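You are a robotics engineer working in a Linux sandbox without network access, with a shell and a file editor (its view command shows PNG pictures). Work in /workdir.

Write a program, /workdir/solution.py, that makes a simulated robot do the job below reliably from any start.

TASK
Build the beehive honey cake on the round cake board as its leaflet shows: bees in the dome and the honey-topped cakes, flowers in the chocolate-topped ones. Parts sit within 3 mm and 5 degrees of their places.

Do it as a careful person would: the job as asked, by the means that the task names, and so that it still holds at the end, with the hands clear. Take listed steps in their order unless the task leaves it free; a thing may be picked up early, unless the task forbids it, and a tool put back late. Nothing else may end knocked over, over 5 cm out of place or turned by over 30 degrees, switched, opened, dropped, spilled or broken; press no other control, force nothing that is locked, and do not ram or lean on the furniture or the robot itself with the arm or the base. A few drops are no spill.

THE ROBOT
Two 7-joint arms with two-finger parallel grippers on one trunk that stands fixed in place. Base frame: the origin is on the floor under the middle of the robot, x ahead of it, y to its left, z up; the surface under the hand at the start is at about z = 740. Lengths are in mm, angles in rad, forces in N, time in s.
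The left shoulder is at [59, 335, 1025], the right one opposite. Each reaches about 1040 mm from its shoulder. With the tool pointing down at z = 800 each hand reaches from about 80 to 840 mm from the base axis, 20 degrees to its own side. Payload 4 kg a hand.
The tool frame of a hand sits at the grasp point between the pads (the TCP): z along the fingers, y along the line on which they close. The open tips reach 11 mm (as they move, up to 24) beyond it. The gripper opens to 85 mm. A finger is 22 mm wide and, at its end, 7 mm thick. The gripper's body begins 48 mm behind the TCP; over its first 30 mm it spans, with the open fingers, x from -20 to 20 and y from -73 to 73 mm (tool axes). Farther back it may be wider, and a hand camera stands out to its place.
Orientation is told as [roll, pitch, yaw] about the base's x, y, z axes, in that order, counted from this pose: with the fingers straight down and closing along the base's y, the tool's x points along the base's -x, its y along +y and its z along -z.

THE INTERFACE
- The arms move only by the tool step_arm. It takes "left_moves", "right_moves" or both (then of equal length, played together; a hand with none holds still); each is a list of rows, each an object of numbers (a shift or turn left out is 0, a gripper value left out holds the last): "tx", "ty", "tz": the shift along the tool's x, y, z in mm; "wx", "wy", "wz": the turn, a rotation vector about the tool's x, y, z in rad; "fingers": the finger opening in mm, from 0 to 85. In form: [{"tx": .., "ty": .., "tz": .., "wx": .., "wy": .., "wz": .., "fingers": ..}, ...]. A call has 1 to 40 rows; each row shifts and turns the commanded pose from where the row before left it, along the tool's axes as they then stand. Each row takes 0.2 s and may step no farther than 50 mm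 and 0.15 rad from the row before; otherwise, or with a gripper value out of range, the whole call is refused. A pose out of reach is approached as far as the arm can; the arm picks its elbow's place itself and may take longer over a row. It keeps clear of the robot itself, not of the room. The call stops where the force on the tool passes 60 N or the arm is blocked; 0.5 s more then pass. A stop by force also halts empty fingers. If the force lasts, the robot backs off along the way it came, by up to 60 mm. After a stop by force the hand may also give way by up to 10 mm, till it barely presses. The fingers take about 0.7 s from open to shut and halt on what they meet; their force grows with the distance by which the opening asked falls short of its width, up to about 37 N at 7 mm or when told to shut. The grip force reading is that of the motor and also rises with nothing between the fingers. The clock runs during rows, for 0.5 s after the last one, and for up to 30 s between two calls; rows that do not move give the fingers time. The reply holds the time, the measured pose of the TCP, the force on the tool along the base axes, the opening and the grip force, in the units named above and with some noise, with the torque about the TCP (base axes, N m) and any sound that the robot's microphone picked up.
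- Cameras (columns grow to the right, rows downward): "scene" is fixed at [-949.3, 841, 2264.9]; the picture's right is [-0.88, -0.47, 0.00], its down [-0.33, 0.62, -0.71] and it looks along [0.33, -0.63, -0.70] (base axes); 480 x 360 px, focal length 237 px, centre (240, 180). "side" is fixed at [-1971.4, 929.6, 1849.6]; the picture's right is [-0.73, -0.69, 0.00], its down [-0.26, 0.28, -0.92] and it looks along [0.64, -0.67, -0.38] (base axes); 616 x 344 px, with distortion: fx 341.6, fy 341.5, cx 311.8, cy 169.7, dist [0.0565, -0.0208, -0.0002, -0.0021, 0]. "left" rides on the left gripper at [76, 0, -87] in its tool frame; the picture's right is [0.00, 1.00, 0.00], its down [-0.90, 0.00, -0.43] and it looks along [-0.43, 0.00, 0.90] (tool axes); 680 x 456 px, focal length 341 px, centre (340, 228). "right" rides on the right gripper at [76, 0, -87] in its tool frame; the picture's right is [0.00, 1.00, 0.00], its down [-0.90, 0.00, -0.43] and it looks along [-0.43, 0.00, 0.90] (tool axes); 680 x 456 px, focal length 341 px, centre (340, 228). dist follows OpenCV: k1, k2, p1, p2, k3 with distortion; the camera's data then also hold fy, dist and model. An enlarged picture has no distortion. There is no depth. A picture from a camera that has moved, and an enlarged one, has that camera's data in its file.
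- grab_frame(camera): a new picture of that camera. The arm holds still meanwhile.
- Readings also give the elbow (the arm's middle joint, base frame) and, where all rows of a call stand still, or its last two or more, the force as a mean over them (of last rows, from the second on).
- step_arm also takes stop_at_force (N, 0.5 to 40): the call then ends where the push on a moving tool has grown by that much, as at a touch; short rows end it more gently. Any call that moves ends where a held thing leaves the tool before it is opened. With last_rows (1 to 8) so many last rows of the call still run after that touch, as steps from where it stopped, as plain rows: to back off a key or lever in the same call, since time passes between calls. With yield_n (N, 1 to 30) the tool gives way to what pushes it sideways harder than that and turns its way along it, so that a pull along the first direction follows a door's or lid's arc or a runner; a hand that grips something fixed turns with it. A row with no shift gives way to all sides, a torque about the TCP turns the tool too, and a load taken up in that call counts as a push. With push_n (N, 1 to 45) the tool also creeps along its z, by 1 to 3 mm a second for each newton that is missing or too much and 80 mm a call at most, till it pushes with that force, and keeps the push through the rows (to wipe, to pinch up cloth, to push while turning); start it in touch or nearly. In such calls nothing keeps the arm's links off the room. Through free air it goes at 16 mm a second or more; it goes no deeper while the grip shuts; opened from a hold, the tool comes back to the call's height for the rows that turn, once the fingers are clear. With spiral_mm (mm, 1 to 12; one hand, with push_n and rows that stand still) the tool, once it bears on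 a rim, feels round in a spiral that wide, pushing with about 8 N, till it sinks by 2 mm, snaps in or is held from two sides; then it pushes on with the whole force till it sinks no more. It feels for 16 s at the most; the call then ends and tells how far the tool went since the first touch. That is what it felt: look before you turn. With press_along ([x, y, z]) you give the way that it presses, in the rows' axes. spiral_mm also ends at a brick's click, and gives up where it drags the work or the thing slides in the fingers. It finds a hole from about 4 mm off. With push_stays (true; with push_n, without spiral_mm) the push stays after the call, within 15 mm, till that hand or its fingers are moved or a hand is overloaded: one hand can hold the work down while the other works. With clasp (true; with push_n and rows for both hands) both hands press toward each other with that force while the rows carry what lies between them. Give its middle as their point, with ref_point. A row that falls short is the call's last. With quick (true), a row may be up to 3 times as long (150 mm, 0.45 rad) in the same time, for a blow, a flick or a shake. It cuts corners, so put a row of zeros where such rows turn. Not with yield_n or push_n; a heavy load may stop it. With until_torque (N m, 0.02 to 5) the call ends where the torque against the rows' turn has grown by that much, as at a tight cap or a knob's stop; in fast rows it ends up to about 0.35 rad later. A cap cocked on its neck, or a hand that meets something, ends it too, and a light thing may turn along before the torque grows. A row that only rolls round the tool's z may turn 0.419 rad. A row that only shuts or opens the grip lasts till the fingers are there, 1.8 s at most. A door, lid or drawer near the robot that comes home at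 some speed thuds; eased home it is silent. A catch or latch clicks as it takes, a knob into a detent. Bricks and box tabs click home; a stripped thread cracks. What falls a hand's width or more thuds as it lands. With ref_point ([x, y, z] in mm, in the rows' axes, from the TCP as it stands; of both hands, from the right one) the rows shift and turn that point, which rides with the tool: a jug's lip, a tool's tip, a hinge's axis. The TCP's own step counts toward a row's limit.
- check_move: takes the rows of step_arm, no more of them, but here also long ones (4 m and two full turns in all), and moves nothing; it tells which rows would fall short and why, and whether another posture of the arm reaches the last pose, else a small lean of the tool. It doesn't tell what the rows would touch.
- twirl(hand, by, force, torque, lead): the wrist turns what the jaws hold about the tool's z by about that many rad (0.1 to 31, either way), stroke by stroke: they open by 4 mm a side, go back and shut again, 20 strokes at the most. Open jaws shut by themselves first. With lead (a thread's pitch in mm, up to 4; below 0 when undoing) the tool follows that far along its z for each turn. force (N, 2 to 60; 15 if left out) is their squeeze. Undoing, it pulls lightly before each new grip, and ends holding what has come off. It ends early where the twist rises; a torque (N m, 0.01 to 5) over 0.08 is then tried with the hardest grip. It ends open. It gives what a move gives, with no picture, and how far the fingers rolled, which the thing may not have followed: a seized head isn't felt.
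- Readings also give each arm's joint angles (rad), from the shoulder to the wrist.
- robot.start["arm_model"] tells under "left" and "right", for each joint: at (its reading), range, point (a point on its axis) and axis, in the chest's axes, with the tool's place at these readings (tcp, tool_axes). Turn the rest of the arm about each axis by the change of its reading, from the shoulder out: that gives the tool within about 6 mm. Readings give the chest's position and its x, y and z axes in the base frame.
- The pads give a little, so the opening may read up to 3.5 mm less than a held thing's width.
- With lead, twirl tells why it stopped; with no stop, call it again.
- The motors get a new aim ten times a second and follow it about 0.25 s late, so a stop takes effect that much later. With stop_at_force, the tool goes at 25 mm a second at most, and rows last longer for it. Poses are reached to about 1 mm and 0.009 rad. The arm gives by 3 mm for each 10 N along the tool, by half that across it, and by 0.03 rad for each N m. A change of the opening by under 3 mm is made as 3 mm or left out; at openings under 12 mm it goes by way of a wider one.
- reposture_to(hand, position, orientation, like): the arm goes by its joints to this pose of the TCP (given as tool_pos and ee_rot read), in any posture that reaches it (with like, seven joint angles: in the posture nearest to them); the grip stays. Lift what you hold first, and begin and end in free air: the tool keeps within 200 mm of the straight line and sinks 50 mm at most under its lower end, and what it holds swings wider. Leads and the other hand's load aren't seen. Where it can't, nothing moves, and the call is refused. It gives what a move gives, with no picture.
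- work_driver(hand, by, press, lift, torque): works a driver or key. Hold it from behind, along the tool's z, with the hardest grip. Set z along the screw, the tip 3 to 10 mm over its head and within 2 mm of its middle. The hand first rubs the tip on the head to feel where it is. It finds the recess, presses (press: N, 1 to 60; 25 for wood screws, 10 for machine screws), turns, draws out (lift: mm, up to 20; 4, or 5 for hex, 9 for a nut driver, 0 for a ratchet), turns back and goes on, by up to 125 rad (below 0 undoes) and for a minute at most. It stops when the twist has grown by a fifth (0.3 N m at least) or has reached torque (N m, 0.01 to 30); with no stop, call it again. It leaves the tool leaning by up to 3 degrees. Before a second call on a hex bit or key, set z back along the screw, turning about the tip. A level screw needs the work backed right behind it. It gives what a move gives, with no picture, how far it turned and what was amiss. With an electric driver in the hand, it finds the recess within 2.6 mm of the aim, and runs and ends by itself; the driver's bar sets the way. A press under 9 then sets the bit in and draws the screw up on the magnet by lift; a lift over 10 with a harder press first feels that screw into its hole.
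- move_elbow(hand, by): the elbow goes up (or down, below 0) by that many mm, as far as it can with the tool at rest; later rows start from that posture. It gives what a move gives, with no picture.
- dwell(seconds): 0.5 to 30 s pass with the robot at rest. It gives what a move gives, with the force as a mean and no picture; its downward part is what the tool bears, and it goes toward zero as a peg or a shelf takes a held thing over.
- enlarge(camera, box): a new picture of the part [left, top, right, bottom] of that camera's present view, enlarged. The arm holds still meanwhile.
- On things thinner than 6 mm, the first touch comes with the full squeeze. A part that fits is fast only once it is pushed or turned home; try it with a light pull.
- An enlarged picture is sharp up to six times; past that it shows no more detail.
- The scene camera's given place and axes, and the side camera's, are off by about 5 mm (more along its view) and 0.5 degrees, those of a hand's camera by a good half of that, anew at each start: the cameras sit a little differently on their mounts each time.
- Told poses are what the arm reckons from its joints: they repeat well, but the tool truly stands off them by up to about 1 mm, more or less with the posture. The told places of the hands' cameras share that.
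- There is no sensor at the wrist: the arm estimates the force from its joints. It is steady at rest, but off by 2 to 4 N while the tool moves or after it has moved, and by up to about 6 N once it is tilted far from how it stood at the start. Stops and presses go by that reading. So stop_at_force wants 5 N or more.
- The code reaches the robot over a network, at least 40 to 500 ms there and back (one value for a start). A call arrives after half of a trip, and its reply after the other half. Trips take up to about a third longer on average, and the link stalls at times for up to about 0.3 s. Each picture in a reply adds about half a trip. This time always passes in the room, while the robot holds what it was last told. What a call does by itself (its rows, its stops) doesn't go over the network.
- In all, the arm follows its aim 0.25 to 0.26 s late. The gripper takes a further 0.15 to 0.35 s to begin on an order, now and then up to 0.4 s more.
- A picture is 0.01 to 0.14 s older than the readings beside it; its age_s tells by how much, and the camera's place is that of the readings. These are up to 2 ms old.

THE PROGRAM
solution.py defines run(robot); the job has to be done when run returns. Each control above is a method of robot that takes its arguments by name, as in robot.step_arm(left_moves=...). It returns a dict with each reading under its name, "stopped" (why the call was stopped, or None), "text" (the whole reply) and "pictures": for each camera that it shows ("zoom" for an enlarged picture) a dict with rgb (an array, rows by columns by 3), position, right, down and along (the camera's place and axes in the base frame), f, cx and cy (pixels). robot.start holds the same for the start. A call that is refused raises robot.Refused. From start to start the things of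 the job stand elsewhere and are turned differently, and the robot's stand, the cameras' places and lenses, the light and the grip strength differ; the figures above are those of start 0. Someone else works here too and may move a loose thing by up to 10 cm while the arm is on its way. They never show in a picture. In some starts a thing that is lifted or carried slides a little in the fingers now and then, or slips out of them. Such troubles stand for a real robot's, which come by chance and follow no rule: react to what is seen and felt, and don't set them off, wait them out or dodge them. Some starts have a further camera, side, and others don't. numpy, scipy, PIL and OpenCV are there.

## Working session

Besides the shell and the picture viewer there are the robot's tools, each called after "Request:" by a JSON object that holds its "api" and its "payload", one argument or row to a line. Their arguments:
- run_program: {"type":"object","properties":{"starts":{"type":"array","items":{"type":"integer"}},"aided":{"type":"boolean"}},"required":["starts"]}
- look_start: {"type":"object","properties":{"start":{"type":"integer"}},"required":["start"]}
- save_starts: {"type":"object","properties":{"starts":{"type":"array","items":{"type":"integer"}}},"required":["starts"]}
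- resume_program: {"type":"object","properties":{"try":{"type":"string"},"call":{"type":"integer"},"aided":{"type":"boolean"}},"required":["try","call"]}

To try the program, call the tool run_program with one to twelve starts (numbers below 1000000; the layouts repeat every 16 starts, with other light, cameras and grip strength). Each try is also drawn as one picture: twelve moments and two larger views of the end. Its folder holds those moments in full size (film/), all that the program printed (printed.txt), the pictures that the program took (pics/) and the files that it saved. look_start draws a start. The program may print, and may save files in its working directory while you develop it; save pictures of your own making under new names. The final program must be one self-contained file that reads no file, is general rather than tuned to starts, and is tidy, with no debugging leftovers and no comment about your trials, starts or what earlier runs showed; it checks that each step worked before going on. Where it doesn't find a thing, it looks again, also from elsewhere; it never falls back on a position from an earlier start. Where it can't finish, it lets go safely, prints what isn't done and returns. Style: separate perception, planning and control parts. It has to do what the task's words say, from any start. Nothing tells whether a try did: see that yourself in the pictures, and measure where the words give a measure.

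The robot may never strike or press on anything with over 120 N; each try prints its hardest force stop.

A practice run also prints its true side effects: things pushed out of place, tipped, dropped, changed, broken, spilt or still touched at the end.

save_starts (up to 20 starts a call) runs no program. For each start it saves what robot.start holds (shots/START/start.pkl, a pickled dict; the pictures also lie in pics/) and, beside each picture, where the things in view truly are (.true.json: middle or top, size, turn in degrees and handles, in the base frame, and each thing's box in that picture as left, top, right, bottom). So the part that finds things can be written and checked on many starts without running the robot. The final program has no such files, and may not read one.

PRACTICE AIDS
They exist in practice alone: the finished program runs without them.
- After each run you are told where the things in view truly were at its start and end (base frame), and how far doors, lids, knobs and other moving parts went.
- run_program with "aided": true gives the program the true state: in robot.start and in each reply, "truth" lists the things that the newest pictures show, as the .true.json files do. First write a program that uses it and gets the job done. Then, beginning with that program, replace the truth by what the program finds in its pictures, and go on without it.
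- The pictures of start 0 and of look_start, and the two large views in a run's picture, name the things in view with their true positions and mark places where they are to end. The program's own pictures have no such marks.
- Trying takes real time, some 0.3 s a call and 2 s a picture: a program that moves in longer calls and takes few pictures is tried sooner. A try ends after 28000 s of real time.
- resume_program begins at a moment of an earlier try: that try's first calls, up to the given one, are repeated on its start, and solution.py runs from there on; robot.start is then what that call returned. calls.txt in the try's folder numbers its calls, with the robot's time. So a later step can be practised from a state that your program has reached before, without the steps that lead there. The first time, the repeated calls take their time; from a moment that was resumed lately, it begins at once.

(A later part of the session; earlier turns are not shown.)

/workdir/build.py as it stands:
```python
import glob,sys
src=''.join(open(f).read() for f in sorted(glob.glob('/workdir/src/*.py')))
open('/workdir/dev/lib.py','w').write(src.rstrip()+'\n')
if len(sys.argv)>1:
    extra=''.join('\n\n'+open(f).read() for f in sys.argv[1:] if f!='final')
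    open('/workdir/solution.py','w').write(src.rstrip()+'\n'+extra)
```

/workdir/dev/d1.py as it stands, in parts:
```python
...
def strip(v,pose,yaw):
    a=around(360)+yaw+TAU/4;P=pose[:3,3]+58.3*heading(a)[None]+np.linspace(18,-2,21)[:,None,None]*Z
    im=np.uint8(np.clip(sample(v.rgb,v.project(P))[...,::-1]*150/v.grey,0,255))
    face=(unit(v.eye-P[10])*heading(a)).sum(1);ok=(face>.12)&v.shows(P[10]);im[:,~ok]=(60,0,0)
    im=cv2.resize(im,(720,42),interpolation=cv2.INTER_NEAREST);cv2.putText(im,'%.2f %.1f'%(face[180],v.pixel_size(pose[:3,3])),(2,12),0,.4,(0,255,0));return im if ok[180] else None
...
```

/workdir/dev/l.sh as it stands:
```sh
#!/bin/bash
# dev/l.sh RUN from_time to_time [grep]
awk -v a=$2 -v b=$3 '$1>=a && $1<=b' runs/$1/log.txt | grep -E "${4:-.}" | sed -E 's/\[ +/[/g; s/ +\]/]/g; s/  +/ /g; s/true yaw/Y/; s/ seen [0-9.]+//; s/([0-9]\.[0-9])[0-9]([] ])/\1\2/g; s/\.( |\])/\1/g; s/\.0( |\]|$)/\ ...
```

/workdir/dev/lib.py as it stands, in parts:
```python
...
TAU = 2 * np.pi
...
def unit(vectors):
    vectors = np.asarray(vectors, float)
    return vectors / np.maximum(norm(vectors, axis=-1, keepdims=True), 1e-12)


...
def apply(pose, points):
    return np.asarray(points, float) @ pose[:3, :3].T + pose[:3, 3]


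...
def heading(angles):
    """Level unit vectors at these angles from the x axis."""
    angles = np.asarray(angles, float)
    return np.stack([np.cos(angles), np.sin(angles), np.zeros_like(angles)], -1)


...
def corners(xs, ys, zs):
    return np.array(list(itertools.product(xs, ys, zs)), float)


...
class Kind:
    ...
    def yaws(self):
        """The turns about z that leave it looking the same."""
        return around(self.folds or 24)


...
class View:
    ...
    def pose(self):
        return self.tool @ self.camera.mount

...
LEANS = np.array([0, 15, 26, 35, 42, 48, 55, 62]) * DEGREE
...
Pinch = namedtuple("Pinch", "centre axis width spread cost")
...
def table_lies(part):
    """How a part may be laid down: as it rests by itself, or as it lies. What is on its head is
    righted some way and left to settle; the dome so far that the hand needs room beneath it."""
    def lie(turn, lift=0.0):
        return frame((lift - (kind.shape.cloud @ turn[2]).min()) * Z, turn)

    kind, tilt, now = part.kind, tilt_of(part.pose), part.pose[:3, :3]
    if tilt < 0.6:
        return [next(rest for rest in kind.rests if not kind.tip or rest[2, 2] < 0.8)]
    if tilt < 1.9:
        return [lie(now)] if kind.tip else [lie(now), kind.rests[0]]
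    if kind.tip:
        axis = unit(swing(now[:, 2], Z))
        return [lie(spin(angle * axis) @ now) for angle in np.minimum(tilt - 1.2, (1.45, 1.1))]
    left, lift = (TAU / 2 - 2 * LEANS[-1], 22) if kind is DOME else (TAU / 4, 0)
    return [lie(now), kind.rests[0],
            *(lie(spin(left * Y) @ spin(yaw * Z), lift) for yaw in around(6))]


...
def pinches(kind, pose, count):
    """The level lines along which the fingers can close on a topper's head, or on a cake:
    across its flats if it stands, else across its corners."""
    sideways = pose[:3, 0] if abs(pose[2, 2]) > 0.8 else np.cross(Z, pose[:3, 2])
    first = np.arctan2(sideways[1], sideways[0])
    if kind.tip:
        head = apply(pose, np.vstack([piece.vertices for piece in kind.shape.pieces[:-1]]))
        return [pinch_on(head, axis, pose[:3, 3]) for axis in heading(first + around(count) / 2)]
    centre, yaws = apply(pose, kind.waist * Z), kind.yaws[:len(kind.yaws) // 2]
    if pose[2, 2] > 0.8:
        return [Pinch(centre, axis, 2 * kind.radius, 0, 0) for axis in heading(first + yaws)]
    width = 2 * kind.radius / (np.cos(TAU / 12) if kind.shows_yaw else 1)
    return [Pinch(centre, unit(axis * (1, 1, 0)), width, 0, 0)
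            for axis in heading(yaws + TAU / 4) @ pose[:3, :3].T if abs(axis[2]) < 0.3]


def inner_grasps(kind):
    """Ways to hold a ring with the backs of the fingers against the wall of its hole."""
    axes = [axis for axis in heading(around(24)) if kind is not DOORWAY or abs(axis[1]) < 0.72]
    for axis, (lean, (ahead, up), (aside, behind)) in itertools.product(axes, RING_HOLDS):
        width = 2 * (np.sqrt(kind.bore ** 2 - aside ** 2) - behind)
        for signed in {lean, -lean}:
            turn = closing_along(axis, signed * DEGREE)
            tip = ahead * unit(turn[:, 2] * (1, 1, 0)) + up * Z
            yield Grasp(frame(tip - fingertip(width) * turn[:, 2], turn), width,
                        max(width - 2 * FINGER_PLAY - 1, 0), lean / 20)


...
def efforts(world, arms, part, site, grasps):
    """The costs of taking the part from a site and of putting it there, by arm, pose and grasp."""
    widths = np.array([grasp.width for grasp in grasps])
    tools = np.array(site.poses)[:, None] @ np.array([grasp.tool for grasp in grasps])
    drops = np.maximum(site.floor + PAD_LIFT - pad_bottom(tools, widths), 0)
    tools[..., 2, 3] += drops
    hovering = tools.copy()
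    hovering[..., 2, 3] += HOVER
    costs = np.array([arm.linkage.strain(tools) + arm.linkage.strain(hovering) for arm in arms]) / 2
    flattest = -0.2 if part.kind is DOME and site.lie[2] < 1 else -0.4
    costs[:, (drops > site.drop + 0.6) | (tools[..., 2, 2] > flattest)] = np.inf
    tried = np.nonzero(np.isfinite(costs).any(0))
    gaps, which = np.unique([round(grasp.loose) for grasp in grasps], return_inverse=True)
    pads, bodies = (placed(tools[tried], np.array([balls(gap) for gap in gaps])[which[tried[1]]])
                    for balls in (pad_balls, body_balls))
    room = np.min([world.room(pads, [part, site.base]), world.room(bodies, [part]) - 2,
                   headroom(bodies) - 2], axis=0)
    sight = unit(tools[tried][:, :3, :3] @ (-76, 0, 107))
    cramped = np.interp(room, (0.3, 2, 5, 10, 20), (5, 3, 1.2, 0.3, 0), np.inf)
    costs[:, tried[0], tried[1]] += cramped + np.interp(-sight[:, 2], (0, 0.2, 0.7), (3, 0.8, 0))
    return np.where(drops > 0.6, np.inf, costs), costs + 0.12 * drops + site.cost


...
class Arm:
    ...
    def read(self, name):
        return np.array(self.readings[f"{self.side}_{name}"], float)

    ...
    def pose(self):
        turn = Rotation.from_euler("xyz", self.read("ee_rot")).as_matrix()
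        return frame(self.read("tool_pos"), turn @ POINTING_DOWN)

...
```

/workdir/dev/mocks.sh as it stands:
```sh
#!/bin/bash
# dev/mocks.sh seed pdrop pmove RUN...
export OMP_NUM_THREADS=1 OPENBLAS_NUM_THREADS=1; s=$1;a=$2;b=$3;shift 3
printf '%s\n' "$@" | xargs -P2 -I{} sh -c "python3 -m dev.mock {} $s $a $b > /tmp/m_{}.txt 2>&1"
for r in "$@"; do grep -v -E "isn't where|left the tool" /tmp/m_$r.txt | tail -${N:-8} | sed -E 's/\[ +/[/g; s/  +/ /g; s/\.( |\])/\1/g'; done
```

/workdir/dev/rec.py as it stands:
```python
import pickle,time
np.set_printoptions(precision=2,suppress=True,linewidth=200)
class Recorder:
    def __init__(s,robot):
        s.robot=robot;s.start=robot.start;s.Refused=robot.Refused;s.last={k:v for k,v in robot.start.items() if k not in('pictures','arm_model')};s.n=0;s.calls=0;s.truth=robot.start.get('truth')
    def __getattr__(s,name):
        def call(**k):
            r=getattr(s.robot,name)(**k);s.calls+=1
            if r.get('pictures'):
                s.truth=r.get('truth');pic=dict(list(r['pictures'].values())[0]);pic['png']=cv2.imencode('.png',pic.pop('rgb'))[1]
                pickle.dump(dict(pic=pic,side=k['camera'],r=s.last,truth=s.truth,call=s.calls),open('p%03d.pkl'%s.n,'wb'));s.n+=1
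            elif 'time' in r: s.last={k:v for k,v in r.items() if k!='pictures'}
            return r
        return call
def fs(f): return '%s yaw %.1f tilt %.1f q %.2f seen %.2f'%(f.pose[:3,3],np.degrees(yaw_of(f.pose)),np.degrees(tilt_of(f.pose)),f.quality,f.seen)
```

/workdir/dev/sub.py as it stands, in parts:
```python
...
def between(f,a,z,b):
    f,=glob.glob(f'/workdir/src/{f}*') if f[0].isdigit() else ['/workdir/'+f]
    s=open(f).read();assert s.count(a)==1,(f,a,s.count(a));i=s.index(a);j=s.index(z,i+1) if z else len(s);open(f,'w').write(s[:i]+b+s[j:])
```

Request:
{"api": "run_program", "payload": {
  "starts": [47,43],
  "aided": true
}}

```text
start 47: the program ran to its end; ended at 1444 s after 761 calls; force stops 0; side effects: none; picture: runs/036_start47/film.png
truly, at the start (base frame, mm): round cake board middle [655.0, 150.0, 753.0], turned -90.0 degrees; doorway cake layer middle [485.0, 551.0, 748.0], turned 71.0 degrees; widest plain cake layer middle [745.0, 355.0, 748.0], turned -90.0 degrees; wide cake layer middle [662.0, 480.0, 748.0], turned 6.0 degrees; medium cake layer middle [436.0, 315.0, 748.0], turned -114.0 degrees; narrow cake layer middle [930.0, -137.0, 748.0], turned -90.0 degrees; solid cake layer middle [789.0, -224.0, 748.0], turned -179.0 degrees; glazed cake dome middle [690.0, -39.0, 751.0], turned 80.0 degrees; honey-topped comb cake middle [434.0, 84.0, 756.0], turned 108.0 degrees; chocolate-topped comb cake middle [693.0, -318.0, 756.0], turned 105.0 degrees; honey-topped comb cake middle [656.0, -150.0, 756.0], turned 92.0 degrees; chocolate-topped comb cake middle [459.0, 6.0, 756.0], turned 47.0 degrees; honey-topped comb cake middle [830.0, -129.0, 756.0], turned -102.0 degrees; chocolate-topped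 comb cake middle [363.0, -163.0, 756.0], turned -11.0 degrees; sugar bee middle [631.0, -31.0, 747.0], turned -168.0 degrees; sugar flower middle [440.0, 197.0, 756.0], turned 67.0 degrees
truly, at the end (base frame, mm): round cake board middle [655.0, 150.0, 753.0], turned -90.0 degrees; doorway cake layer middle [655.0, 150.0, 768.0], turned -91.0 degrees; widest plain cake layer middle [655.0, 150.0, 784.0], turned -105.0 degrees; wide cake layer middle [655.0, 150.0, 800.0], turned -24.0 degrees; medium cake layer middle [654.0, 150.0, 816.0], turned -129.0 degrees; narrow cake layer middle [655.0, 150.0, 832.0], turned -29.0 degrees; solid cake layer middle [655.0, 151.0, 848.0], turned -178.0 degrees; glazed cake dome middle [654.0, 151.0, 867.0], turned 91.0 degrees; honey-topped comb cake middle [577.0, 195.0, 776.0], turned 150.0 degrees; chocolate-topped comb cake middle [733.0, 105.0, 776.0], turned -90.0 degrees; honey-topped comb cake middle [733.0, 196.0, 776.0], turned 30.0 degrees; chocolate-topped comb cake middle [577.0, 105.0, 776.0], turned -90.0 degrees; honey-topped comb cake middle [655.0, 59.0, 776.0], turned -31.0 degrees; chocolate-topped comb cake middle [655.0, 241.0, 776.0], turned 150.0 degrees; sugar bee middle [631.0, -31.0, 747.0], turned -168.0 degrees; sugar flower middle [394.0, -303.0, 756.0], turned -59.0 degrees
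dome: the dome isn't where it was
dome: the dome isn't where it was
honey-topped cake: the honey-topped cake isn't where it was
honey-topped cake: the honey-topped cake isn't where it was
honey-topped cake: the honey-topped cake isn't where it was

start 43: the program ran to its end; ended at 249 s after 139 calls; force stops 0; side effects: none; picture: runs/036_start43/film.png
truly, at the start (base frame, mm): round cake board middle [663.0, 98.0, 753.0], turned -89.0 degrees; doorway cake layer middle [580.0, 522.0, 748.0], turned -27.0 degrees; widest plain cake layer middle [711.0, 315.0, 748.0], turned 72.0 degrees; wide cake layer middle [735.0, 450.0, 748.0], turned -90.0 degrees; medium cake layer middle [372.0, 260.0, 748.0], turned -7.0 degrees; narrow cake layer middle [790.0, -105.0, 748.0], turned -90.0 degrees; solid cake layer middle [774.0, -214.0, 748.0], turned -173.0 degrees; glazed cake dome middle [810.0, -338.0, 751.0], turned 141.0 degrees; honey-topped comb cake middle [355.0, -172.0, 756.0], turned -97.0 degrees; chocolate-topped comb cake middle [709.0, -108.0, 756.0], turned -84.0 degrees; honey-topped comb cake middle [339.0, 4.0, 756.0], turned 166.0 degrees; chocolate-topped comb cake middle [456.0, -71.0, 756.0], turned 47.0 degrees; honey-topped comb cake middle [600.0, -424.0, 756.0], turned 177.0 degrees; chocolate-topped comb cake middle [673.0, -270.0, 756.0], turned -158.0 degrees; sugar bee middle [474.0, 53.0, 747.0], turned 144.0 degrees; sugar flower middle [604.0, -210.0, 756.0], turned -159.0 degrees
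truly, at the end (base frame, mm): round cake board middle [663.0, 98.0, 753.0], turned -89.0 degrees; doorway cake layer middle [580.0, 522.0, 748.0], turned -27.0 degrees; widest plain cake layer middle [711.0, 315.0, 748.0], turned 72.0 degrees; wide cake layer middle [735.0, 450.0, 748.0], turned -90.0 degrees; medium cake layer middle [372.0, 260.0, 748.0], turned -7.0 degrees; narrow cake layer middle [790.0, -105.0, 748.0], turned -90.0 degrees; solid cake layer middle [774.0, -214.0, 748.0], turned -173.0 degrees; glazed cake dome middle [810.0, -338.0, 751.0], turned 141.0 degrees; honey-topped comb cake middle [471.0, 148.0, 765.0], turned 45.0 degrees; chocolate-topped comb cake middle [709.0, -108.0, 756.0], turned -84.0 degrees; honey-topped comb cake middle [505.0, 287.0, 762.0], turned 89.0 degrees; chocolate-topped comb cake middle [420.0, -277.0, 762.0], turned 133.0 degrees; honey-topped comb cake middle [600.0, -424.0, 756.0], turned 177.0 degrees; chocolate-topped comb cake middle [673.0, -270.0, 756.0], turned -158.0 degrees; sugar bee middle [474.0, 53.0, 747.0], turned 144.0 degrees; sugar bee middle [488.0, -305.0, 747.0], turned -5.0 degrees
Not in place: 1 x doorway layer, 1 x widest plain layer, 1 x wide layer, 1 x medium layer, 1 x narrow layer, 1 x solid layer, 1 x dome, 3 x honey-topped cake, 3 x chocolate-topped cake
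^^^^^^^^^^^^^^^^^^^^^^^^^^^^^^^
  File "solution.py", line 1571, in efforts
    tools = np.array(site.poses)[:, None] @ np.array([grasp.tool for grasp in grasps])
            ~~~~~~~~~~~~~~~~~~~~~~~~~~~~~~^~~~~~~~~~~~~~~~~~~~~~~~~~~~~~~~~~~~~~~~~~~~
ValueError: matmul: Input operand 1 has a mismatch in its core dimension 0, with gufunc signature (n?,k),(k,m?)->(n?,m?) (size 0 is different from 4)
```

```bash
cd /workdir; python3 build.py final; for s in 47 43; do echo "== $s"; dev/l.sh 036_start$s 0 9000 'TUMBLE|STUDY|PLAN (hon|cho|dome)|FILL ([6-9]|1[0-9])|MISHAP|missing|INSP|END' | cut -c1-170 | head -70; done
```

```text
== 47
 107 c77 detect p40 14s ('missing', [])
 107 c77 TUMBLE honey-topped cake [620 -400 765]
 152 c93 MISHAP the honey-topped cake isn't where it was
 170 c99 STUDY p47 3s honey-top [614 -400 740] [585.6 -401.1 761.4] yaw -20.5 tilt 89.1 q 0.7 ERR [-0.4 0.2 -0.3] Y 68 tilt 90 foot 729
 170 c99 TUMBLE chocolate-topped cake [560 360 765]
 218 c122 STUDY p54 3s chocolate [559 371 740] [546.9 360.9 760.8] yaw 90.3 tilt 89.6 q 0.7 ERR [-0 -0 -1] Y 180 tilt 90 foot 729
 218 c122 TUMBLE chocolate-topped cake [440 -100 772]
 263 c144 STUDY p61 2s chocolate [449 -106 740] [440.3 -99.7 770.5] yaw -44.8 tilt 178.3 q 0.9 
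 263 c144 TUMBLE honey-topped cake [400 440 765]
 291 c159 MISHAP the honey-topped cake isn't where it was
 296 c163 STUDY p68 3s honey-top [415 419 740] [400.3 405.3 762.5] yaw -67.7 tilt 89.6 q 0.7 
 296 c163 TUMBLE honey-topped cake [380 40 772]
 332 c182 STUDY p75 0s honey-top [390 34 740] [380.1 40 740] yaw 0.1 tilt 0 q 0.9 
 332 c182 TUMBLE chocolate-topped cake [400 440 765]
 360 c198 MISHAP the chocolate-topped cake isn't where it was
 366 c202 STUDY p82 3s chocolate [415 419 740] NONE 
 377 c208 STUDY p85 3s chocolate [388 435 755] [386.4 435.1 762.4] yaw -64.8 tilt 90.1 q 0.7 
 377 c208 TUMBLE dome [460 -180 762]
 411 c226 MISHAP the dome isn't where it was
 419 c230 STUDY p92 1s dome [465 -176 740] NONE 
 433 c236 STUDY p95 1s dome [452 -154 740] [451.3 -155.3 761.1] yaw 147.2 tilt 178.8 q 0.9 
 574 c317 MISHAP stopped in row 3 (right hand): the held thing left the tool
 574 c318 MISHAP stopped in row 1 (right hand): the held thing left the tool
 616 c344 PLAN dome [451 -155 761] 8s left cost 16.5 w40 lean 48 az -110 camv > table lean 76 az -102 cam^
 660 c361 MISHAP the dome isn't where it was
 674 c367 STUDY p140 1s dome [472 243 740] [473 243.9 759.9] yaw -46.9 tilt 178.4 q 1 
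 674 c367 PLAN dome [473 244 760] 9s left cost 16.9 w40 lean 0 az -87 cam- > table lean 0 az 3 cam-
 707 c383 PLAN dome [619 361 761] 8s left cost 13.5 w40 lean 48 az -87 camv > table lean 75 az -90 cam^
 742 c398 MISHAP the dome isn't where it was
 755 c404 STUDY p153 0s dome [618 375 740] [617.4 374.8 740] yaw -90 tilt 0 q 0.9 
 755 c404 PLAN dome [617 375 740] 0s left cost 0 w40 lean 0 az -0 cam- > goal lean 0 az -15 cam-
 781 c420 FILL 6 dome True
 863 c487 detect p190 7s ('missing', ['honey-topped cake'])
 881 c491 STUDY p192 2s honey-top [443 -118 739] NONE 
 895 c495 STUDY p194 3s honey-top [447 -140 764] NONE 
 913 c499 STUDY p196 1s honey-top [440 -99 739] [440.4 -99.1 769.6] yaw 69.4 tilt 178.3 q 0.8 
 936 c504 STUDY p198 3s honey-top [615 -412 762] [585.6 -400.6 761.6] yaw -22 tilt 89.9 q 0.9 
 936 c504 PLAN honey-topped cake [380 40 740] 0s left cost 1 w44 lean 0 az -30 cam- > goal lean 0 az -0 cam-
 969 c520 FILL 7 honey-topped cake True
 969 c520 PLAN honey-topped cake [830 -128 740] 0s right cost 1.4 w44 lean 26 az -12 cam^ > goal lean 26 az 60 cam^
1002 c537 FILL 8 honey-topped cake True
1002 c537 PLAN honey-topped cake [586 -401 762] 0s right cost 10.5 w50.8 lean 26 az 158 camv > table lean 64 az 90 cam^
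1008 c539 MISHAP the honey-topped cake isn't where it was
1018 c543 STUDY p211 0s honey-top [586 -401 762] [585.9 -400.5 761.7] yaw -22.2 tilt 89.8 q 0.9 
1018 c543 PLAN honey-topped cake [586 -401 762] 0s right cost 10.2 w50.8 lean 26 az 158 camv > table lean 64 az 90 cam^
1022 c545 MISHAP the honey-topped cake isn't where it was
1031 c549 STUDY p214 0s honey-top [586 -401 762] [585.7 -400.7 761.7] yaw -22.2 tilt 89.8 q 0.8 
1031 c549 PLAN honey-topped cake [586 -401 762] 0s right cost 10.3 w50.8 lean 26 az 158 camv > table lean 64 az 90 cam^
1061 c565 MISHAP the honey-topped cake isn't where it was
1070 c569 STUDY p221 2s honey-top [700 -140 740] [701 -139.7 770.5] yaw 71.3 tilt 178.7 q 0.9 
1070 c569 PLAN honey-topped cake [701 -140 771] 2s right cost 11.1 w50.8 lean 26 az 90 camv > table lean 64 az 91 cam^
1100 c585 PLAN honey-topped cake [700 -138 762] 1s left cost 6.1 w50.8 lean 55 az -90 cam^ > table lean 35 az -120 camv
1136 c601 PLAN honey-topped cake [483 283 740] 0s left cost 1.3 w44 lean 0 az -28 cam- > goal lean 0 az -60 cam-
1160 c616 FILL 9 honey-topped cake True
1160 c616 PLAN chocolate-topped cake [693 -318 740] 0s right cost 5.7 w44 lean 0 az 16 cam- > table lean 0 az 60 cam-
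1190 c632 PLAN chocolate-topped cake [460 80 740] 0s left cost 2.7 w44 lean 15 az -119 cam^ > goal lean 15 az -0 cam^
1224 c648 FILL 10 chocolate-topped cake True
1224 c648 PLAN chocolate-topped cake [386 435 762] 0s right cost 5.5 w50.8 lean 62 az 115 cam^ > table lean 28 az -68 camv
1265 c667 PLAN chocolate-topped cake [459 82 740] 0s left cost 0.5 w44 lean 0 az -38 cam- > goal lean 0 az 60 cam-
1300 c684 FILL 11 chocolate-topped cake True
1300 c684 PLAN chocolate-topped cake [440 -100 771] 2s left cost 10.5 w50.8 lean 35 az -111 camv > table lean 55 az -92 cam^
1334 c700 PLAN chocolate-topped cake [700 -141 761] 1s right cost 5.5 w50.8 lean 55 az 90 cam^ > table lean 35 az -150 camv
1371 c718 PLAN chocolate-topped cake [383 -78 740] 0s left cost 0.4 w44 lean 0 az -60 cam- > goal lean 0 az -120 cam-
1407 c738 FILL 12 chocolate-topped cake True
1437 c759 INSPECT 0.5/1.1 0.3/0 0.3/0 1.1/0 0.1/0 0.6/0 1.4/0 0.7/0.3 0.5/0.7 0.9/0.1 0.8/0.1 0.3/0.2 0.8/0.3
1444 c761 END cpu 152
== 43
 99 c77 detect p40 11s ('missing', [])
 99 c77 TUMBLE honey-topped cake [520 300 765]
 141 c93 MISHAP the honey-topped cake isn't where it was
 148 c97 STUDY p47 3s honey-top [513 294 740] [488.6 287.1 761.9] yaw 0 tilt 90 q 0.7 ERR [-0.3 0.1 -0] Y 89 tilt 90 foot 729
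 148 c97 TUMBLE chocolate-topped cake [400 -280 765]
 187 c114 MISHAP the chocolate-topped cake isn't where it was
 197 c118 STUDY p54 3s chocolate [420 -275 740] [409.1 -289.3 762] yaw 45.5 tilt 89.5 q 0.7 ERR [0.3 -0.9 0.1] Y 133 tilt 90 foot 740
 197 c118 TUMBLE chocolate-topped cake None
 197 c118 TUMBLE honey-topped cake [460 160 765]
 240 c138 STUDY p61 3s honey-top [480 143 740] [460.1 159.8 765.8] yaw -14.6 tilt 89.3 q 0.7 ERR [0.5 0.5 1] Y 45 tilt 90 foot 740
 249 c139 END cpu 39
```

```bash
cd /workdir; export OMP_NUM_THREADS=1; cat > /tmp/e6.py <<'E'
from dev.sub import *
sub('34','2 * LEANS[-1], 22)','2 * LEANS[-1], 26)')
sub('34','''    across its flats if it stands, else across its corners."""''','''    across its flats or, if it has fallen over, its corners too."""''')
between('34','''    centre, yaws = apply(pose, kind.waist * Z)''','def inner_grasps(','''    centre, yaws = apply(pose, kind.waist * Z), kind.yaws[:len(kind.yaws) // 2]
    if pose[2, 2] > 0.8:
        return [Pinch(centre, axis, 2 * kind.radius, 0, 0) for axis in heading(first + yaws)]
    spans = [(yaw, 2 * kind.radius) for yaw in yaws]
    if kind.shows_yaw:
        spans += [(yaw + TAU / 12, width / np.cos(TAU / 12)) for yaw, width in spans]
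    return [Pinch(centre, unit(pose[:3, :3] @ heading(yaw) * (1, 1, 0)), width, 0, 0)
            for yaw, width in spans if abs(pose[2, :3] @ heading(yaw)) < 0.3]


''')
sub('34','''    tools = np.array(site.poses)[:, None] @ np.array([grasp.tool for grasp in grasps])
''','''    tools = np.array(site.poses)[:, None] @ np.array([grasp.tool for grasp in grasps])
''')
sub('34','''by arm, pose and grasp."""
''','''by arm, pose and grasp."""
    if not grasps:
        return np.empty((2, len(arms), len(site.poses), 0))
''')
E
PYTHONPATH=. python3 /tmp/e6.py; python3 build.py; awk 'length>100' src/*.py; python3 -m dev.t15 | cut -c1-100; N=2 timeout 400 dev/mocks.sh 2 0.1 0.05 032_start99 032_start97; python3 build.py dev/rec.py dev/log.py; rm -rf runs/033_start211/p[3-9][0-9][0-9].pkl runs/033_start211/p[12][0-9][0-9][0-9].pkl; cp -r src bak/src_h
```

```text
choco (399, -218) [-1.  -0.1  0. ] l 6.9 lean 35 az    4 camv > table t0 lean 55 az   45 cam^ 1s | l
choco (760, -220) [ 1.  -0.3  0. ] r 9.1 lean 15 az  -18 cam^ > table t90 lean 15 az  -40 cam^ 1s | 
choco (600, 330) [0.6 0.8 0. ] l 8.7 lean  0 az   52 cam- > table t90 lean  0 az  -61 cam- 1s | r 5.
choco (900, -300) [ 0.9 -0.3  0. ] NONE
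choco (399, -218) [-0.  0. -1.] l 10.7 lean 55 az -128 cam^ > table t90 lean 35 az  112 camv 2s | r 
choco (760, -220) [-0.  0. -1.] r 11.1 lean 48 az  -28 cam^ > table t90 lean 42 az  112 camv 2s | r 
choco (600, 330) [ 0. -0. -1.] l 11.0 lean 35 az   58 camv > table t90 lean 55 az   45 cam^ 2s | r 5
choco (900, -300) [-0.  0. -1.] r 11.2 lean 48 az   27 cam^ > table t90 lean 42 az  112 camv 2s | r 
dome (399, -218) [-0. -0. -1.] l 12.2 lean 48 az -102 camv > table t56 lean 76 az -113 cam^ 13s | l 
dome (760, -220) [ 0.  0. -1.] l 14.2 lean 48 az   -5 camv > table t56 lean 77 az   56 cam^ 12s | l 
dome (600, 330) [ 0. -0. -1.] l 12.2 lean 48 az  -89 camv > table t56 lean 76 az -113 cam^ 13s | l 2
dome (900, -300) [-0. -0. -1.] r 15.4 lean 48 az   29 camv > table t56 lean 77 az  -56 cam^ 12s | r 
1068 sugar bee [515 -300 747] 3s right 14.2 w22 table
END 032_start99 t 1261 pics 270 plans 36 cpu 56 ok
1622 *drop sugar flower [576 147 802] chocolate-topped cake
END 032_start97 t 1688 pics 345 plans 47 cpu 99 ok
```

Request:
{"api": "run_program", "payload": {
  "starts": [224,226,231,233,234,235]
}}

```text
start 224: the program ran to its end; ended at 956 s after 563 calls; force stops 0; side effects: none; picture: runs/037_start224/film.png
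truly, at the start (base frame, mm): round cake board middle [653.0, 95.0, 753.0], turned -89.0 degrees; doorway cake layer middle [458.0, 364.0, 748.0], turned 85.0 degrees; widest plain cake layer middle [754.0, 300.0, 748.0], turned -91.0 degrees; wide cake layer middle [845.0, 448.0, 748.0], turned 9.0 degrees; medium cake layer middle [611.0, 476.0, 748.0], turned 119.0 degrees; narrow cake layer middle [788.0, -430.0, 748.0], turned 140.0 degrees; solid cake layer middle [865.0, -184.0, 748.0], turned -74.0 degrees; glazed cake dome middle [718.0, -277.0, 751.0], turned -153.0 degrees; honey-topped comb cake middle [614.0, -96.0, 756.0], turned 132.0 degrees; chocolate-topped comb cake middle [762.0, -102.0, 756.0], turned 165.0 degrees; honey-topped comb cake middle [949.0, -159.0, 756.0], turned 13.0 degrees; chocolate-topped comb cake middle [405.0, -113.0, 756.0], turned 88.0 degrees; honey-topped comb cake middle [335.0, -245.0, 756.0], turned -17.0 degrees; chocolate-topped comb cake middle [623.0, -249.0, 756.0], turned -124.0 degrees; sugar bee middle [682.0, -129.0, 747.0], turned -154.0 degrees; sugar flower middle [617.0, -425.0, 756.0], turned -166.0 degrees
truly, at the end (base frame, mm): round cake board middle [653.0, 95.0, 753.0], turned -89.0 degrees; doorway cake layer middle [653.0, 95.0, 768.0], turned -89.0 degrees; widest plain cake layer middle [653.0, 95.0, 784.0], turned -105.0 degrees; wide cake layer middle [652.0, 95.0, 800.0], turned -80.0 degrees; medium cake layer middle [652.0, 96.0, 816.0], turned 75.0 degrees; narrow cake layer middle [653.0, 95.0, 832.0], turned 172.0 degrees; solid cake layer middle [653.0, 96.0, 848.0], turned -27.0 degrees; glazed cake dome middle [653.0, 95.0, 867.0], turned -92.0 degrees; honey-topped comb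 cake middle [573.0, 139.0, 776.0], turned 152.0 degrees; chocolate-topped comb cake middle [650.0, 186.0, 776.0], turned 151.0 degrees; honey-topped comb cake middle [655.0, 5.0, 776.0], turned 151.0 degrees; chocolate-topped comb cake middle [575.0, 48.0, 776.0], turned -29.0 degrees; honey-topped comb cake middle [730.0, 143.0, 776.0], turned 32.0 degrees; chocolate-topped comb cake middle [732.0, 52.0, 776.0], turned 151.0 degrees; sugar bee middle [730.0, 143.0, 791.0], turned -88.0 degrees; sugar flower middle [731.0, 52.0, 790.0], turned -17.0 degrees

start 226: the program ran to its end; ended at 1238 s after 613 calls; force stops 0; side effects: none; picture: runs/037_start226/film.png
truly, at the start (base frame, mm): round cake board middle [619.0, 47.0, 753.0], turned -89.0 degrees; doorway cake layer middle [463.0, 438.0, 748.0], turned -132.0 degrees; widest plain cake layer middle [640.0, 268.0, 748.0], turned -177.0 degrees; wide cake layer middle [804.0, 395.0, 748.0], turned 60.0 degrees; medium cake layer middle [507.0, 274.0, 748.0], turned -174.0 degrees; narrow cake layer middle [743.0, -218.0, 748.0], turned 2.0 degrees; solid cake layer middle [663.0, -350.0, 748.0], turned -6.0 degrees; glazed cake dome middle [575.0, -467.0, 751.0], turned -152.0 degrees; honey-topped comb cake middle [796.0, -318.0, 756.0], turned 45.0 degrees; chocolate-topped comb cake middle [398.0, 44.0, 756.0], turned 35.0 degrees; honey-topped comb cake middle [655.0, -220.0, 756.0], turned -63.0 degrees; chocolate-topped comb cake middle [402.0, -414.0, 756.0], turned 67.0 degrees; honey-topped comb cake middle [704.0, -123.0, 756.0], turned -88.0 degrees; chocolate-topped comb cake middle [594.0, -139.0, 756.0], turned -170.0 degrees; sugar bee middle [430.0, -254.0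, 747.0], turned 63.0 degrees; sugar flower middle [384.0, -177.0, 756.0], turned 16.0 degrees
truly, at the end (base frame, mm): round cake board middle [619.0, 47.0, 753.0], turned -89.0 degrees; doorway cake layer middle [619.0, 46.0, 768.0], turned -89.0 degrees; widest plain cake layer middle [619.0, 47.0, 784.0], turned 154.0 degrees; wide cake layer middle [620.0, 47.0, 800.0], turned 90.0 degrees; medium cake layer middle [619.0, 47.0, 816.0], turned 172.0 degrees; narrow cake layer middle [619.0, 48.0, 832.0], turned -12.0 degrees; solid cake layer middle [619.0, 48.0, 848.0], turned 25.0 degrees; glazed cake dome middle [620.0, 48.0, 867.0], turned -105.0 degrees; honey-topped comb cake middle [621.0, -44.0, 776.0], turned 91.0 degrees; chocolate-topped comb cake middle [617.0, 138.0, 776.0], turned 151.0 degrees; honey-topped comb cake middle [697.0, 93.0, 776.0], turned -28.0 degrees; chocolate-topped comb cake middle [542.0, 0.0, 776.0], turned -149.0 degrees; honey-topped comb cake middle [539.0, 91.0, 776.0], turned 31.0 degrees; chocolate-topped comb cake middle [698.0, 4.0, 776.0], turned 91.0 degrees; sugar bee middle [621.0, -44.0, 791.0], turned -88.0 degrees; sugar flower middle [617.0, 138.0, 790.0], turned 127.0 degrees
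honey-topped cake: stopped in row 4 (right hand): the held thing left the tool
chocolate-topped cake: stopped in row 3 (left hand): the held thing left the tool
sugar bee: the sugar bee isn't where it was

start 231: the program ran to its end; ended at 923 s after 537 calls; force stops 0; side effects: none; picture: runs/037_start231/film.png
truly, at the start (base frame, mm): round cake board middle [610.0, 100.0, 753.0], turned -89.0 degrees; doorway cake layer middle [546.0, 452.0, 748.0], turned -171.0 degrees; widest plain cake layer middle [683.0, 302.0, 748.0], turned -85.0 degrees; wide cake layer middle [829.0, 453.0, 748.0], turned 111.0 degrees; medium cake layer middle [401.0, 355.0, 748.0], turned -82.0 degrees; narrow cake layer middle [693.0, -130.0, 748.0], turned -143.0 degrees; solid cake layer middle [678.0, -309.0, 748.0], turned -170.0 degrees; glazed cake dome middle [602.0, -371.0, 751.0], turned 20.0 degrees; honey-topped comb cake middle [605.0, -454.0, 756.0], turned 84.0 degrees; chocolate-topped comb cake middle [387.0, -253.0, 756.0], turned -87.0 degrees; chocolate-topped comb cake middle [385.0, 104.0, 756.0], turned -115.0 degrees; honey-topped comb cake middle [877.0, -181.0, 756.0], turned 132.0 degrees; chocolate-topped comb cake middle [736.0, -232.0, 756.0], turned -72.0 degrees; sugar bee middle [440.0, 261.0, 747.0], turned 133.0 degrees; sugar flower middle [373.0, -32.0, 756.0], turned -137.0 degrees; sugar bee middle [425.0, -57.0, 747.0], turned -26.0 degrees
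truly, at the end (base frame, mm): round cake board middle [610.0, 100.0, 753.0], turned -89.0 degrees; doorway cake layer middle [609.0, 99.0, 768.0], turned -88.0 degrees; widest plain cake layer middle [610.0, 100.0, 784.0], turned -115.0 degrees; wide cake layer middle [610.0, 99.0, 800.0], turned 22.0 degrees; medium cake layer middle [610.0, 99.0, 816.0], turned -111.0 degrees; narrow cake layer middle [610.0, 99.0, 832.0], turned 162.0 degrees; solid cake layer middle [610.0, 100.0, 848.0], turned 160.0 degrees; glazed cake dome middle [610.0, 99.0, 867.0], turned 131.0 degrees; honey-topped comb cake middle [530.0, 144.0, 776.0], turned -149.0 degrees; chocolate-topped comb cake middle [608.0, 191.0, 776.0], turned 31.0 degrees; honey-topped comb cake middle [688.0, 147.0, 776.0], turned -149.0 degrees; chocolate-topped comb cake middle [533.0, 53.0, 776.0], turned -149.0 degrees; honey-topped comb cake middle [612.0, 8.0, 776.0], turned -149.0 degrees; chocolate-topped comb cake middle [689.0, 56.0, 776.0], turned -89.0 degrees; sugar bee middle [610.0, 99.0, 877.0], turned -87.0 degrees; flower die middle [385.0, -528.0, 763.0], turned -90.0 degrees

start 233: the program ran to its end; ended at 2081 s after 1106 calls; force stops 0; side effects: none; picture: runs/037_start233/film.png
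truly, at the start (base frame, mm): round cake board middle [655.0, 150.0, 753.0], turned -90.0 degrees; doorway cake layer middle [404.0, 487.0, 748.0], turned -83.0 degrees; widest plain cake layer middle [613.0, 392.0, 748.0], turned -89.0 degrees; wide cake layer middle [854.0, 495.0, 748.0], turned -77.0 degrees; medium cake layer middle [430.0, 343.0, 748.0], turned -113.0 degrees; narrow cake layer middle [792.0, -358.0, 748.0], turned 23.0 degrees; solid cake layer middle [806.0, -147.0, 748.0], turned -69.0 degrees; glazed cake dome middle [777.0, -241.0, 751.0], turned -171.0 degrees; honey-topped comb cake middle [621.0, -49.0, 756.0], turned -114.0 degrees; chocolate-topped comb cake middle [700.0, -88.0, 756.0], turned -103.0 degrees; honey-topped comb cake middle [696.0, -168.0, 756.0], turned 10.0 degrees; chocolate-topped comb cake middle [466.0, 31.0, 756.0], turned 29.0 degrees; honey-topped comb cake middle [463.0, -120.0, 756.0], turned -153.0 degrees; chocolate-topped comb cake middle [918.0, -141.0, 756.0], turned 12.0 degrees; sugar bee middle [638.0, -237.0, 747.0], turned -119.0 degrees; sugar flower middle [780.0, -21.0, 756.0], turned -20.0 degrees
truly, at the end (base frame, mm): round cake board middle [655.0, 150.0, 753.0], turned -90.0 degrees; doorway cake layer middle [655.0, 150.0, 768.0], turned -89.0 degrees; widest plain cake layer middle [654.0, 150.0, 784.0], turned -86.0 degrees; wide cake layer middle [654.0, 150.0, 800.0], turned -41.0 degrees; medium cake layer middle [655.0, 150.0, 816.0], turned -81.0 degrees; narrow cake layer middle [655.0, 150.0, 832.0], turned 98.0 degrees; solid cake layer middle [655.0, 150.0, 848.0], turned 20.0 degrees; glazed cake dome middle [656.0, 150.0, 867.0], turned -114.0 degrees; honey-topped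 comb cake middle [733.0, 195.0, 776.0], turned -90.0 degrees; chocolate-topped comb cake middle [733.0, 105.0, 776.0], turned -90.0 degrees; honey-topped comb cake middle [655.0, 60.0, 776.0], turned 30.0 degrees; chocolate-topped comb cake middle [655.0, 241.0, 776.0], turned -90.0 degrees; honey-topped comb cake middle [576.0, 196.0, 776.0], turned -89.0 degrees; chocolate-topped comb cake middle [576.0, 105.0, 776.0], turned -30.0 degrees; sugar bee middle [656.0, 150.0, 877.0], turned -90.0 degrees; sugar flower middle [576.0, 105.0, 790.0], turned 54.0 degrees
medium layer: the medium layer isn't where it was
sugar bee: the sugar bee isn't where it was
sugar flower: the sugar flower isn't where it was
sugar bee: it lies otherwise than it seemed
sugar bee: the sugar bee isn't where it was
dome: it lies otherwise than it seemed
solid layer: it lies otherwise than it seemed
narrow layer: it lies otherwise than it seemed

start 234: the program ran to its end; ended at 1319 s after 689 calls; force stops 0; side effects: none; picture: runs/037_start234/film.png
truly, at the start (base frame, mm): round cake board middle [588.0, 104.0, 753.0], turned -90.0 degrees; doorway cake layer middle [426.0, 375.0, 748.0], turned -119.0 degrees; widest plain cake layer middle [695.0, 305.0, 748.0], turned -90.0 degrees; wide cake layer middle [828.0, 437.0, 748.0], turned -73.0 degrees; medium cake layer middle [566.0, 349.0, 748.0], turned 1.0 degrees; narrow cake layer middle [698.0, -207.0, 748.0], turned -157.0 degrees; solid cake layer middle [791.0, -373.0, 748.0], turned -177.0 degrees; glazed cake dome middle [589.0, -203.0, 751.0], turned 125.0 degrees; honey-topped comb cake middle [641.0, -416.0, 756.0], turned 20.0 degrees; chocolate-topped comb cake middle [321.0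, -124.0, 756.0], turned 71.0 degrees; honey-topped comb cake middle [409.0, -287.0, 756.0], turned 114.0 degrees; chocolate-topped comb cake middle [536.0, -441.0, 756.0], turned -154.0 degrees; honey-topped comb cake middle [393.0, 4.0, 756.0], turned -84.0 degrees; chocolate-topped comb cake middle [810.0, -232.0, 756.0], turned 66.0 degrees; sugar bee middle [690.0, -114.0, 747.0], turned -116.0 degrees; sugar flower middle [541.0, -129.0, 756.0], turned 93.0 degrees
truly, at the end (base frame, mm): round cake board middle [588.0, 104.0, 753.0], turned -90.0 degrees; doorway cake layer middle [588.0, 104.0, 768.0], turned -89.0 degrees; widest plain cake layer middle [587.0, 104.0, 784.0], turned -119.0 degrees; wide cake layer middle [588.0, 104.0, 800.0], turned -58.0 degrees; medium cake layer middle [587.0, 104.0, 816.0], turned -29.0 degrees; narrow cake layer middle [587.0, 104.0, 832.0], turned 169.0 degrees; solid cake layer middle [587.0, 104.0, 848.0], turned -126.0 degrees; glazed cake dome middle [587.0, 105.0, 867.0], turned -128.0 degrees; honey-topped comb cake middle [588.0, 13.0, 776.0], turned 30.0 degrees; chocolate-topped comb cake middle [587.0, 196.0, 776.0], turned -150.0 degrees; honey-topped comb cake middle [667.0, 150.0, 776.0], turned 90.0 degrees; chocolate-topped comb cake middle [509.0, 58.0, 776.0], turned -29.0 degrees; honey-topped comb cake middle [509.0, 149.0, 776.0], turned -30.0 degrees; chocolate-topped comb cake middle [666.0, 59.0, 776.0], turned 31.0 degrees; sugar bee middle [509.0, 149.0, 791.0], turned -90.0 degrees; sugar flower middle [509.0, 58.0, 790.0], turned 126.0 degrees
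narrow layer: stopped in row 2 (right hand): the held thing left the tool
narrow layer: stopped in row 3 (right hand): the held thing left the tool
narrow layer: stopped in row 1 (right hand): the held thing left the tool
dome: stopped in row 1 (right hand): the held thing left the tool
honey-topped cake: stopped in row 2 (left hand): the held thing left the tool
honey-topped cake: stopped in row 2 (right hand): the held thing left the tool
honey-topped cake: stopped in row 2 (right hand): the held thing left the tool
honey-topped cake: stopped in row 5 (right hand): the held thing left the tool
chocolate-topped cake: stopped in row 3 (left hand): the held thing left the tool
chocolate-topped cake: stopped in row 6 (left hand): the held thing left the tool
chocolate-topped cake: stopped in row 1 (right hand): the held thing left the tool
chocolate-topped cake: stopped in row 6 (right hand): the held thing left the tool
chocolate-topped cake: stopped in row 3 (right hand): the held thing left the tool
chocolate-topped cake: stopped in row 4 (right hand): the held thing left the tool
chocolate-topped cake: stopped in row 2 (right hand): the held thing left the tool
chocolate-topped cake: stopped in row 1 (right hand): the held thing left the tool

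start 235: the program ran to its end; ended at 1078 s after 633 calls; force stops 0; side effects: none; picture: runs/037_start235/film.png
truly, at the start (base frame, mm): round cake board middle [663.0, 98.0, 753.0], turned -89.0 degrees; doorway cake layer middle [580.0, 522.0, 748.0], turned -27.0 degrees; widest plain cake layer middle [711.0, 315.0, 748.0], turned 72.0 degrees; wide cake layer middle [735.0, 450.0, 748.0], turned -90.0 degrees; medium cake layer middle [372.0, 260.0, 748.0], turned -7.0 degrees; narrow cake layer middle [790.0, -105.0, 748.0], turned -90.0 degrees; solid cake layer middle [774.0, -214.0, 748.0], turned -173.0 degrees; glazed cake dome middle [810.0, -338.0, 751.0], turned 141.0 degrees; honey-topped comb cake middle [355.0, -172.0, 756.0], turned -97.0 degrees; chocolate-topped comb cake middle [709.0, -108.0, 756.0], turned -84.0 degrees; honey-topped comb cake middle [339.0, 4.0, 756.0], turned 166.0 degrees; chocolate-topped comb cake middle [456.0, -71.0, 756.0], turned 47.0 degrees; honey-topped comb cake middle [600.0, -424.0, 756.0], turned 177.0 degrees; chocolate-topped comb cake middle [673.0, -270.0, 756.0], turned -158.0 degrees; sugar bee middle [474.0, 53.0, 747.0], turned 144.0 degrees; sugar flower middle [604.0, -210.0, 756.0], turned -159.0 degrees
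truly, at the end (base frame, mm): round cake board middle [663.0, 98.0, 753.0], turned -89.0 degrees; doorway cake layer middle [662.0, 98.0, 768.0], turned -90.0 degrees; widest plain cake layer middle [663.0, 99.0, 784.0], turned 58.0 degrees; wide cake layer middle [663.0, 99.0, 800.0], turned -119.0 degrees; medium cake layer middle [663.0, 99.0, 816.0], turned -82.0 degrees; narrow cake layer middle [663.0, 99.0, 832.0], turned -15.0 degrees; solid cake layer middle [663.0, 98.0, 848.0], turned -158.0 degrees; glazed cake dome middle [663.0, 98.0, 867.0], turned 126.0 degrees; honey-topped comb cake middle [584.0, 142.0, 776.0], turned -29.0 degrees; chocolate-topped comb cake middle [661.0, 189.0, 776.0], turned -89.0 degrees; chocolate-topped comb cake middle [586.0, 52.0, 776.0], turned -29.0 degrees; honey-topped comb cake middle [741.0, 145.0, 776.0], turned 31.0 degrees; chocolate-topped comb cake middle [743.0, 55.0, 776.0], turned 151.0 degrees; sugar bee middle [663.0, 98.0, 877.0], turned -90.0 degrees; star die middle [355.0, -528.0, 763.0], turned -90.0 degrees; flower die middle [435.0, -528.0, 763.0], turned -90.0 degrees
dome: stopped in row 7 (right hand): the held thing left the tool
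sugar bee: the sugar bee isn't where it was
```

```bash
cd /workdir; cat > dev/sum.py <<'E'
# python3 -m dev.sum PREFIX : worst inspected errors, and the last wide picture of each try
import sys,glob,re,os,cv2,numpy as np
ims=[]
for d in sorted(glob.glob(f'runs/{sys.argv[1]}_*')):
    if os.path.exists(d+'/log.txt'):
        L=open(d+'/log.txt').read();I=re.findall('INSPECT (.*)',L)
        e=np.array([x.strip('!').split('/') for x in I[-1].split() if '/' in x],float) if I else np.zeros((1,2))
        print(d[5:],'inspections',len(I),'worst',e.max(0),'!' if I and '!' in I[-1] else '','surveys',L.count('missing'),'studies',L.count('STUDY'),'plans',L.count('PLAN'),'none',len(re.findall('PLAN.*None',L)))
    P=[p for p in sorted(glob.glob(d+'/pics/*.png'),key=lambda p:int(os.path.basename(p).split('_')[0])) if 'zoom' not in p]
    if P:
        im=cv2.imread(P[-1])[:340,130:550].copy();cv2.putText(im,d.split('start')[1],(5,25),0,.8,(0,255,0),2);ims.append(im)
ims+=[0*ims[0]]*(-len(ims)%3)
cv2.imwrite('view/a.png',np.vstack([np.hstack(ims[i:i+3]) for i in range(0,len(ims),3)]))
E
python3 -m dev.sum 037
```

```text
037_start224 inspections 1 worst [1.  2.3]  surveys 1 studies 0 plans 26 none 0
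037_start226 inspections 1 worst [1.2 1.5]  surveys 1 studies 2 plans 30 none 0
037_start231 inspections 1 worst [0.9 2.2]  surveys 1 studies 0 plans 25 none 0
037_start233 inspections 2 worst [1.2 1.9]  surveys 1 studies 7 plans 61 none 5
037_start234 inspections 1 worst [0.8 1.3]  surveys 1 studies 8 plans 37 none 0
037_start235 inspections 1 worst [1.  1.8]  surveys 1 studies 4 plans 29 none 0
```

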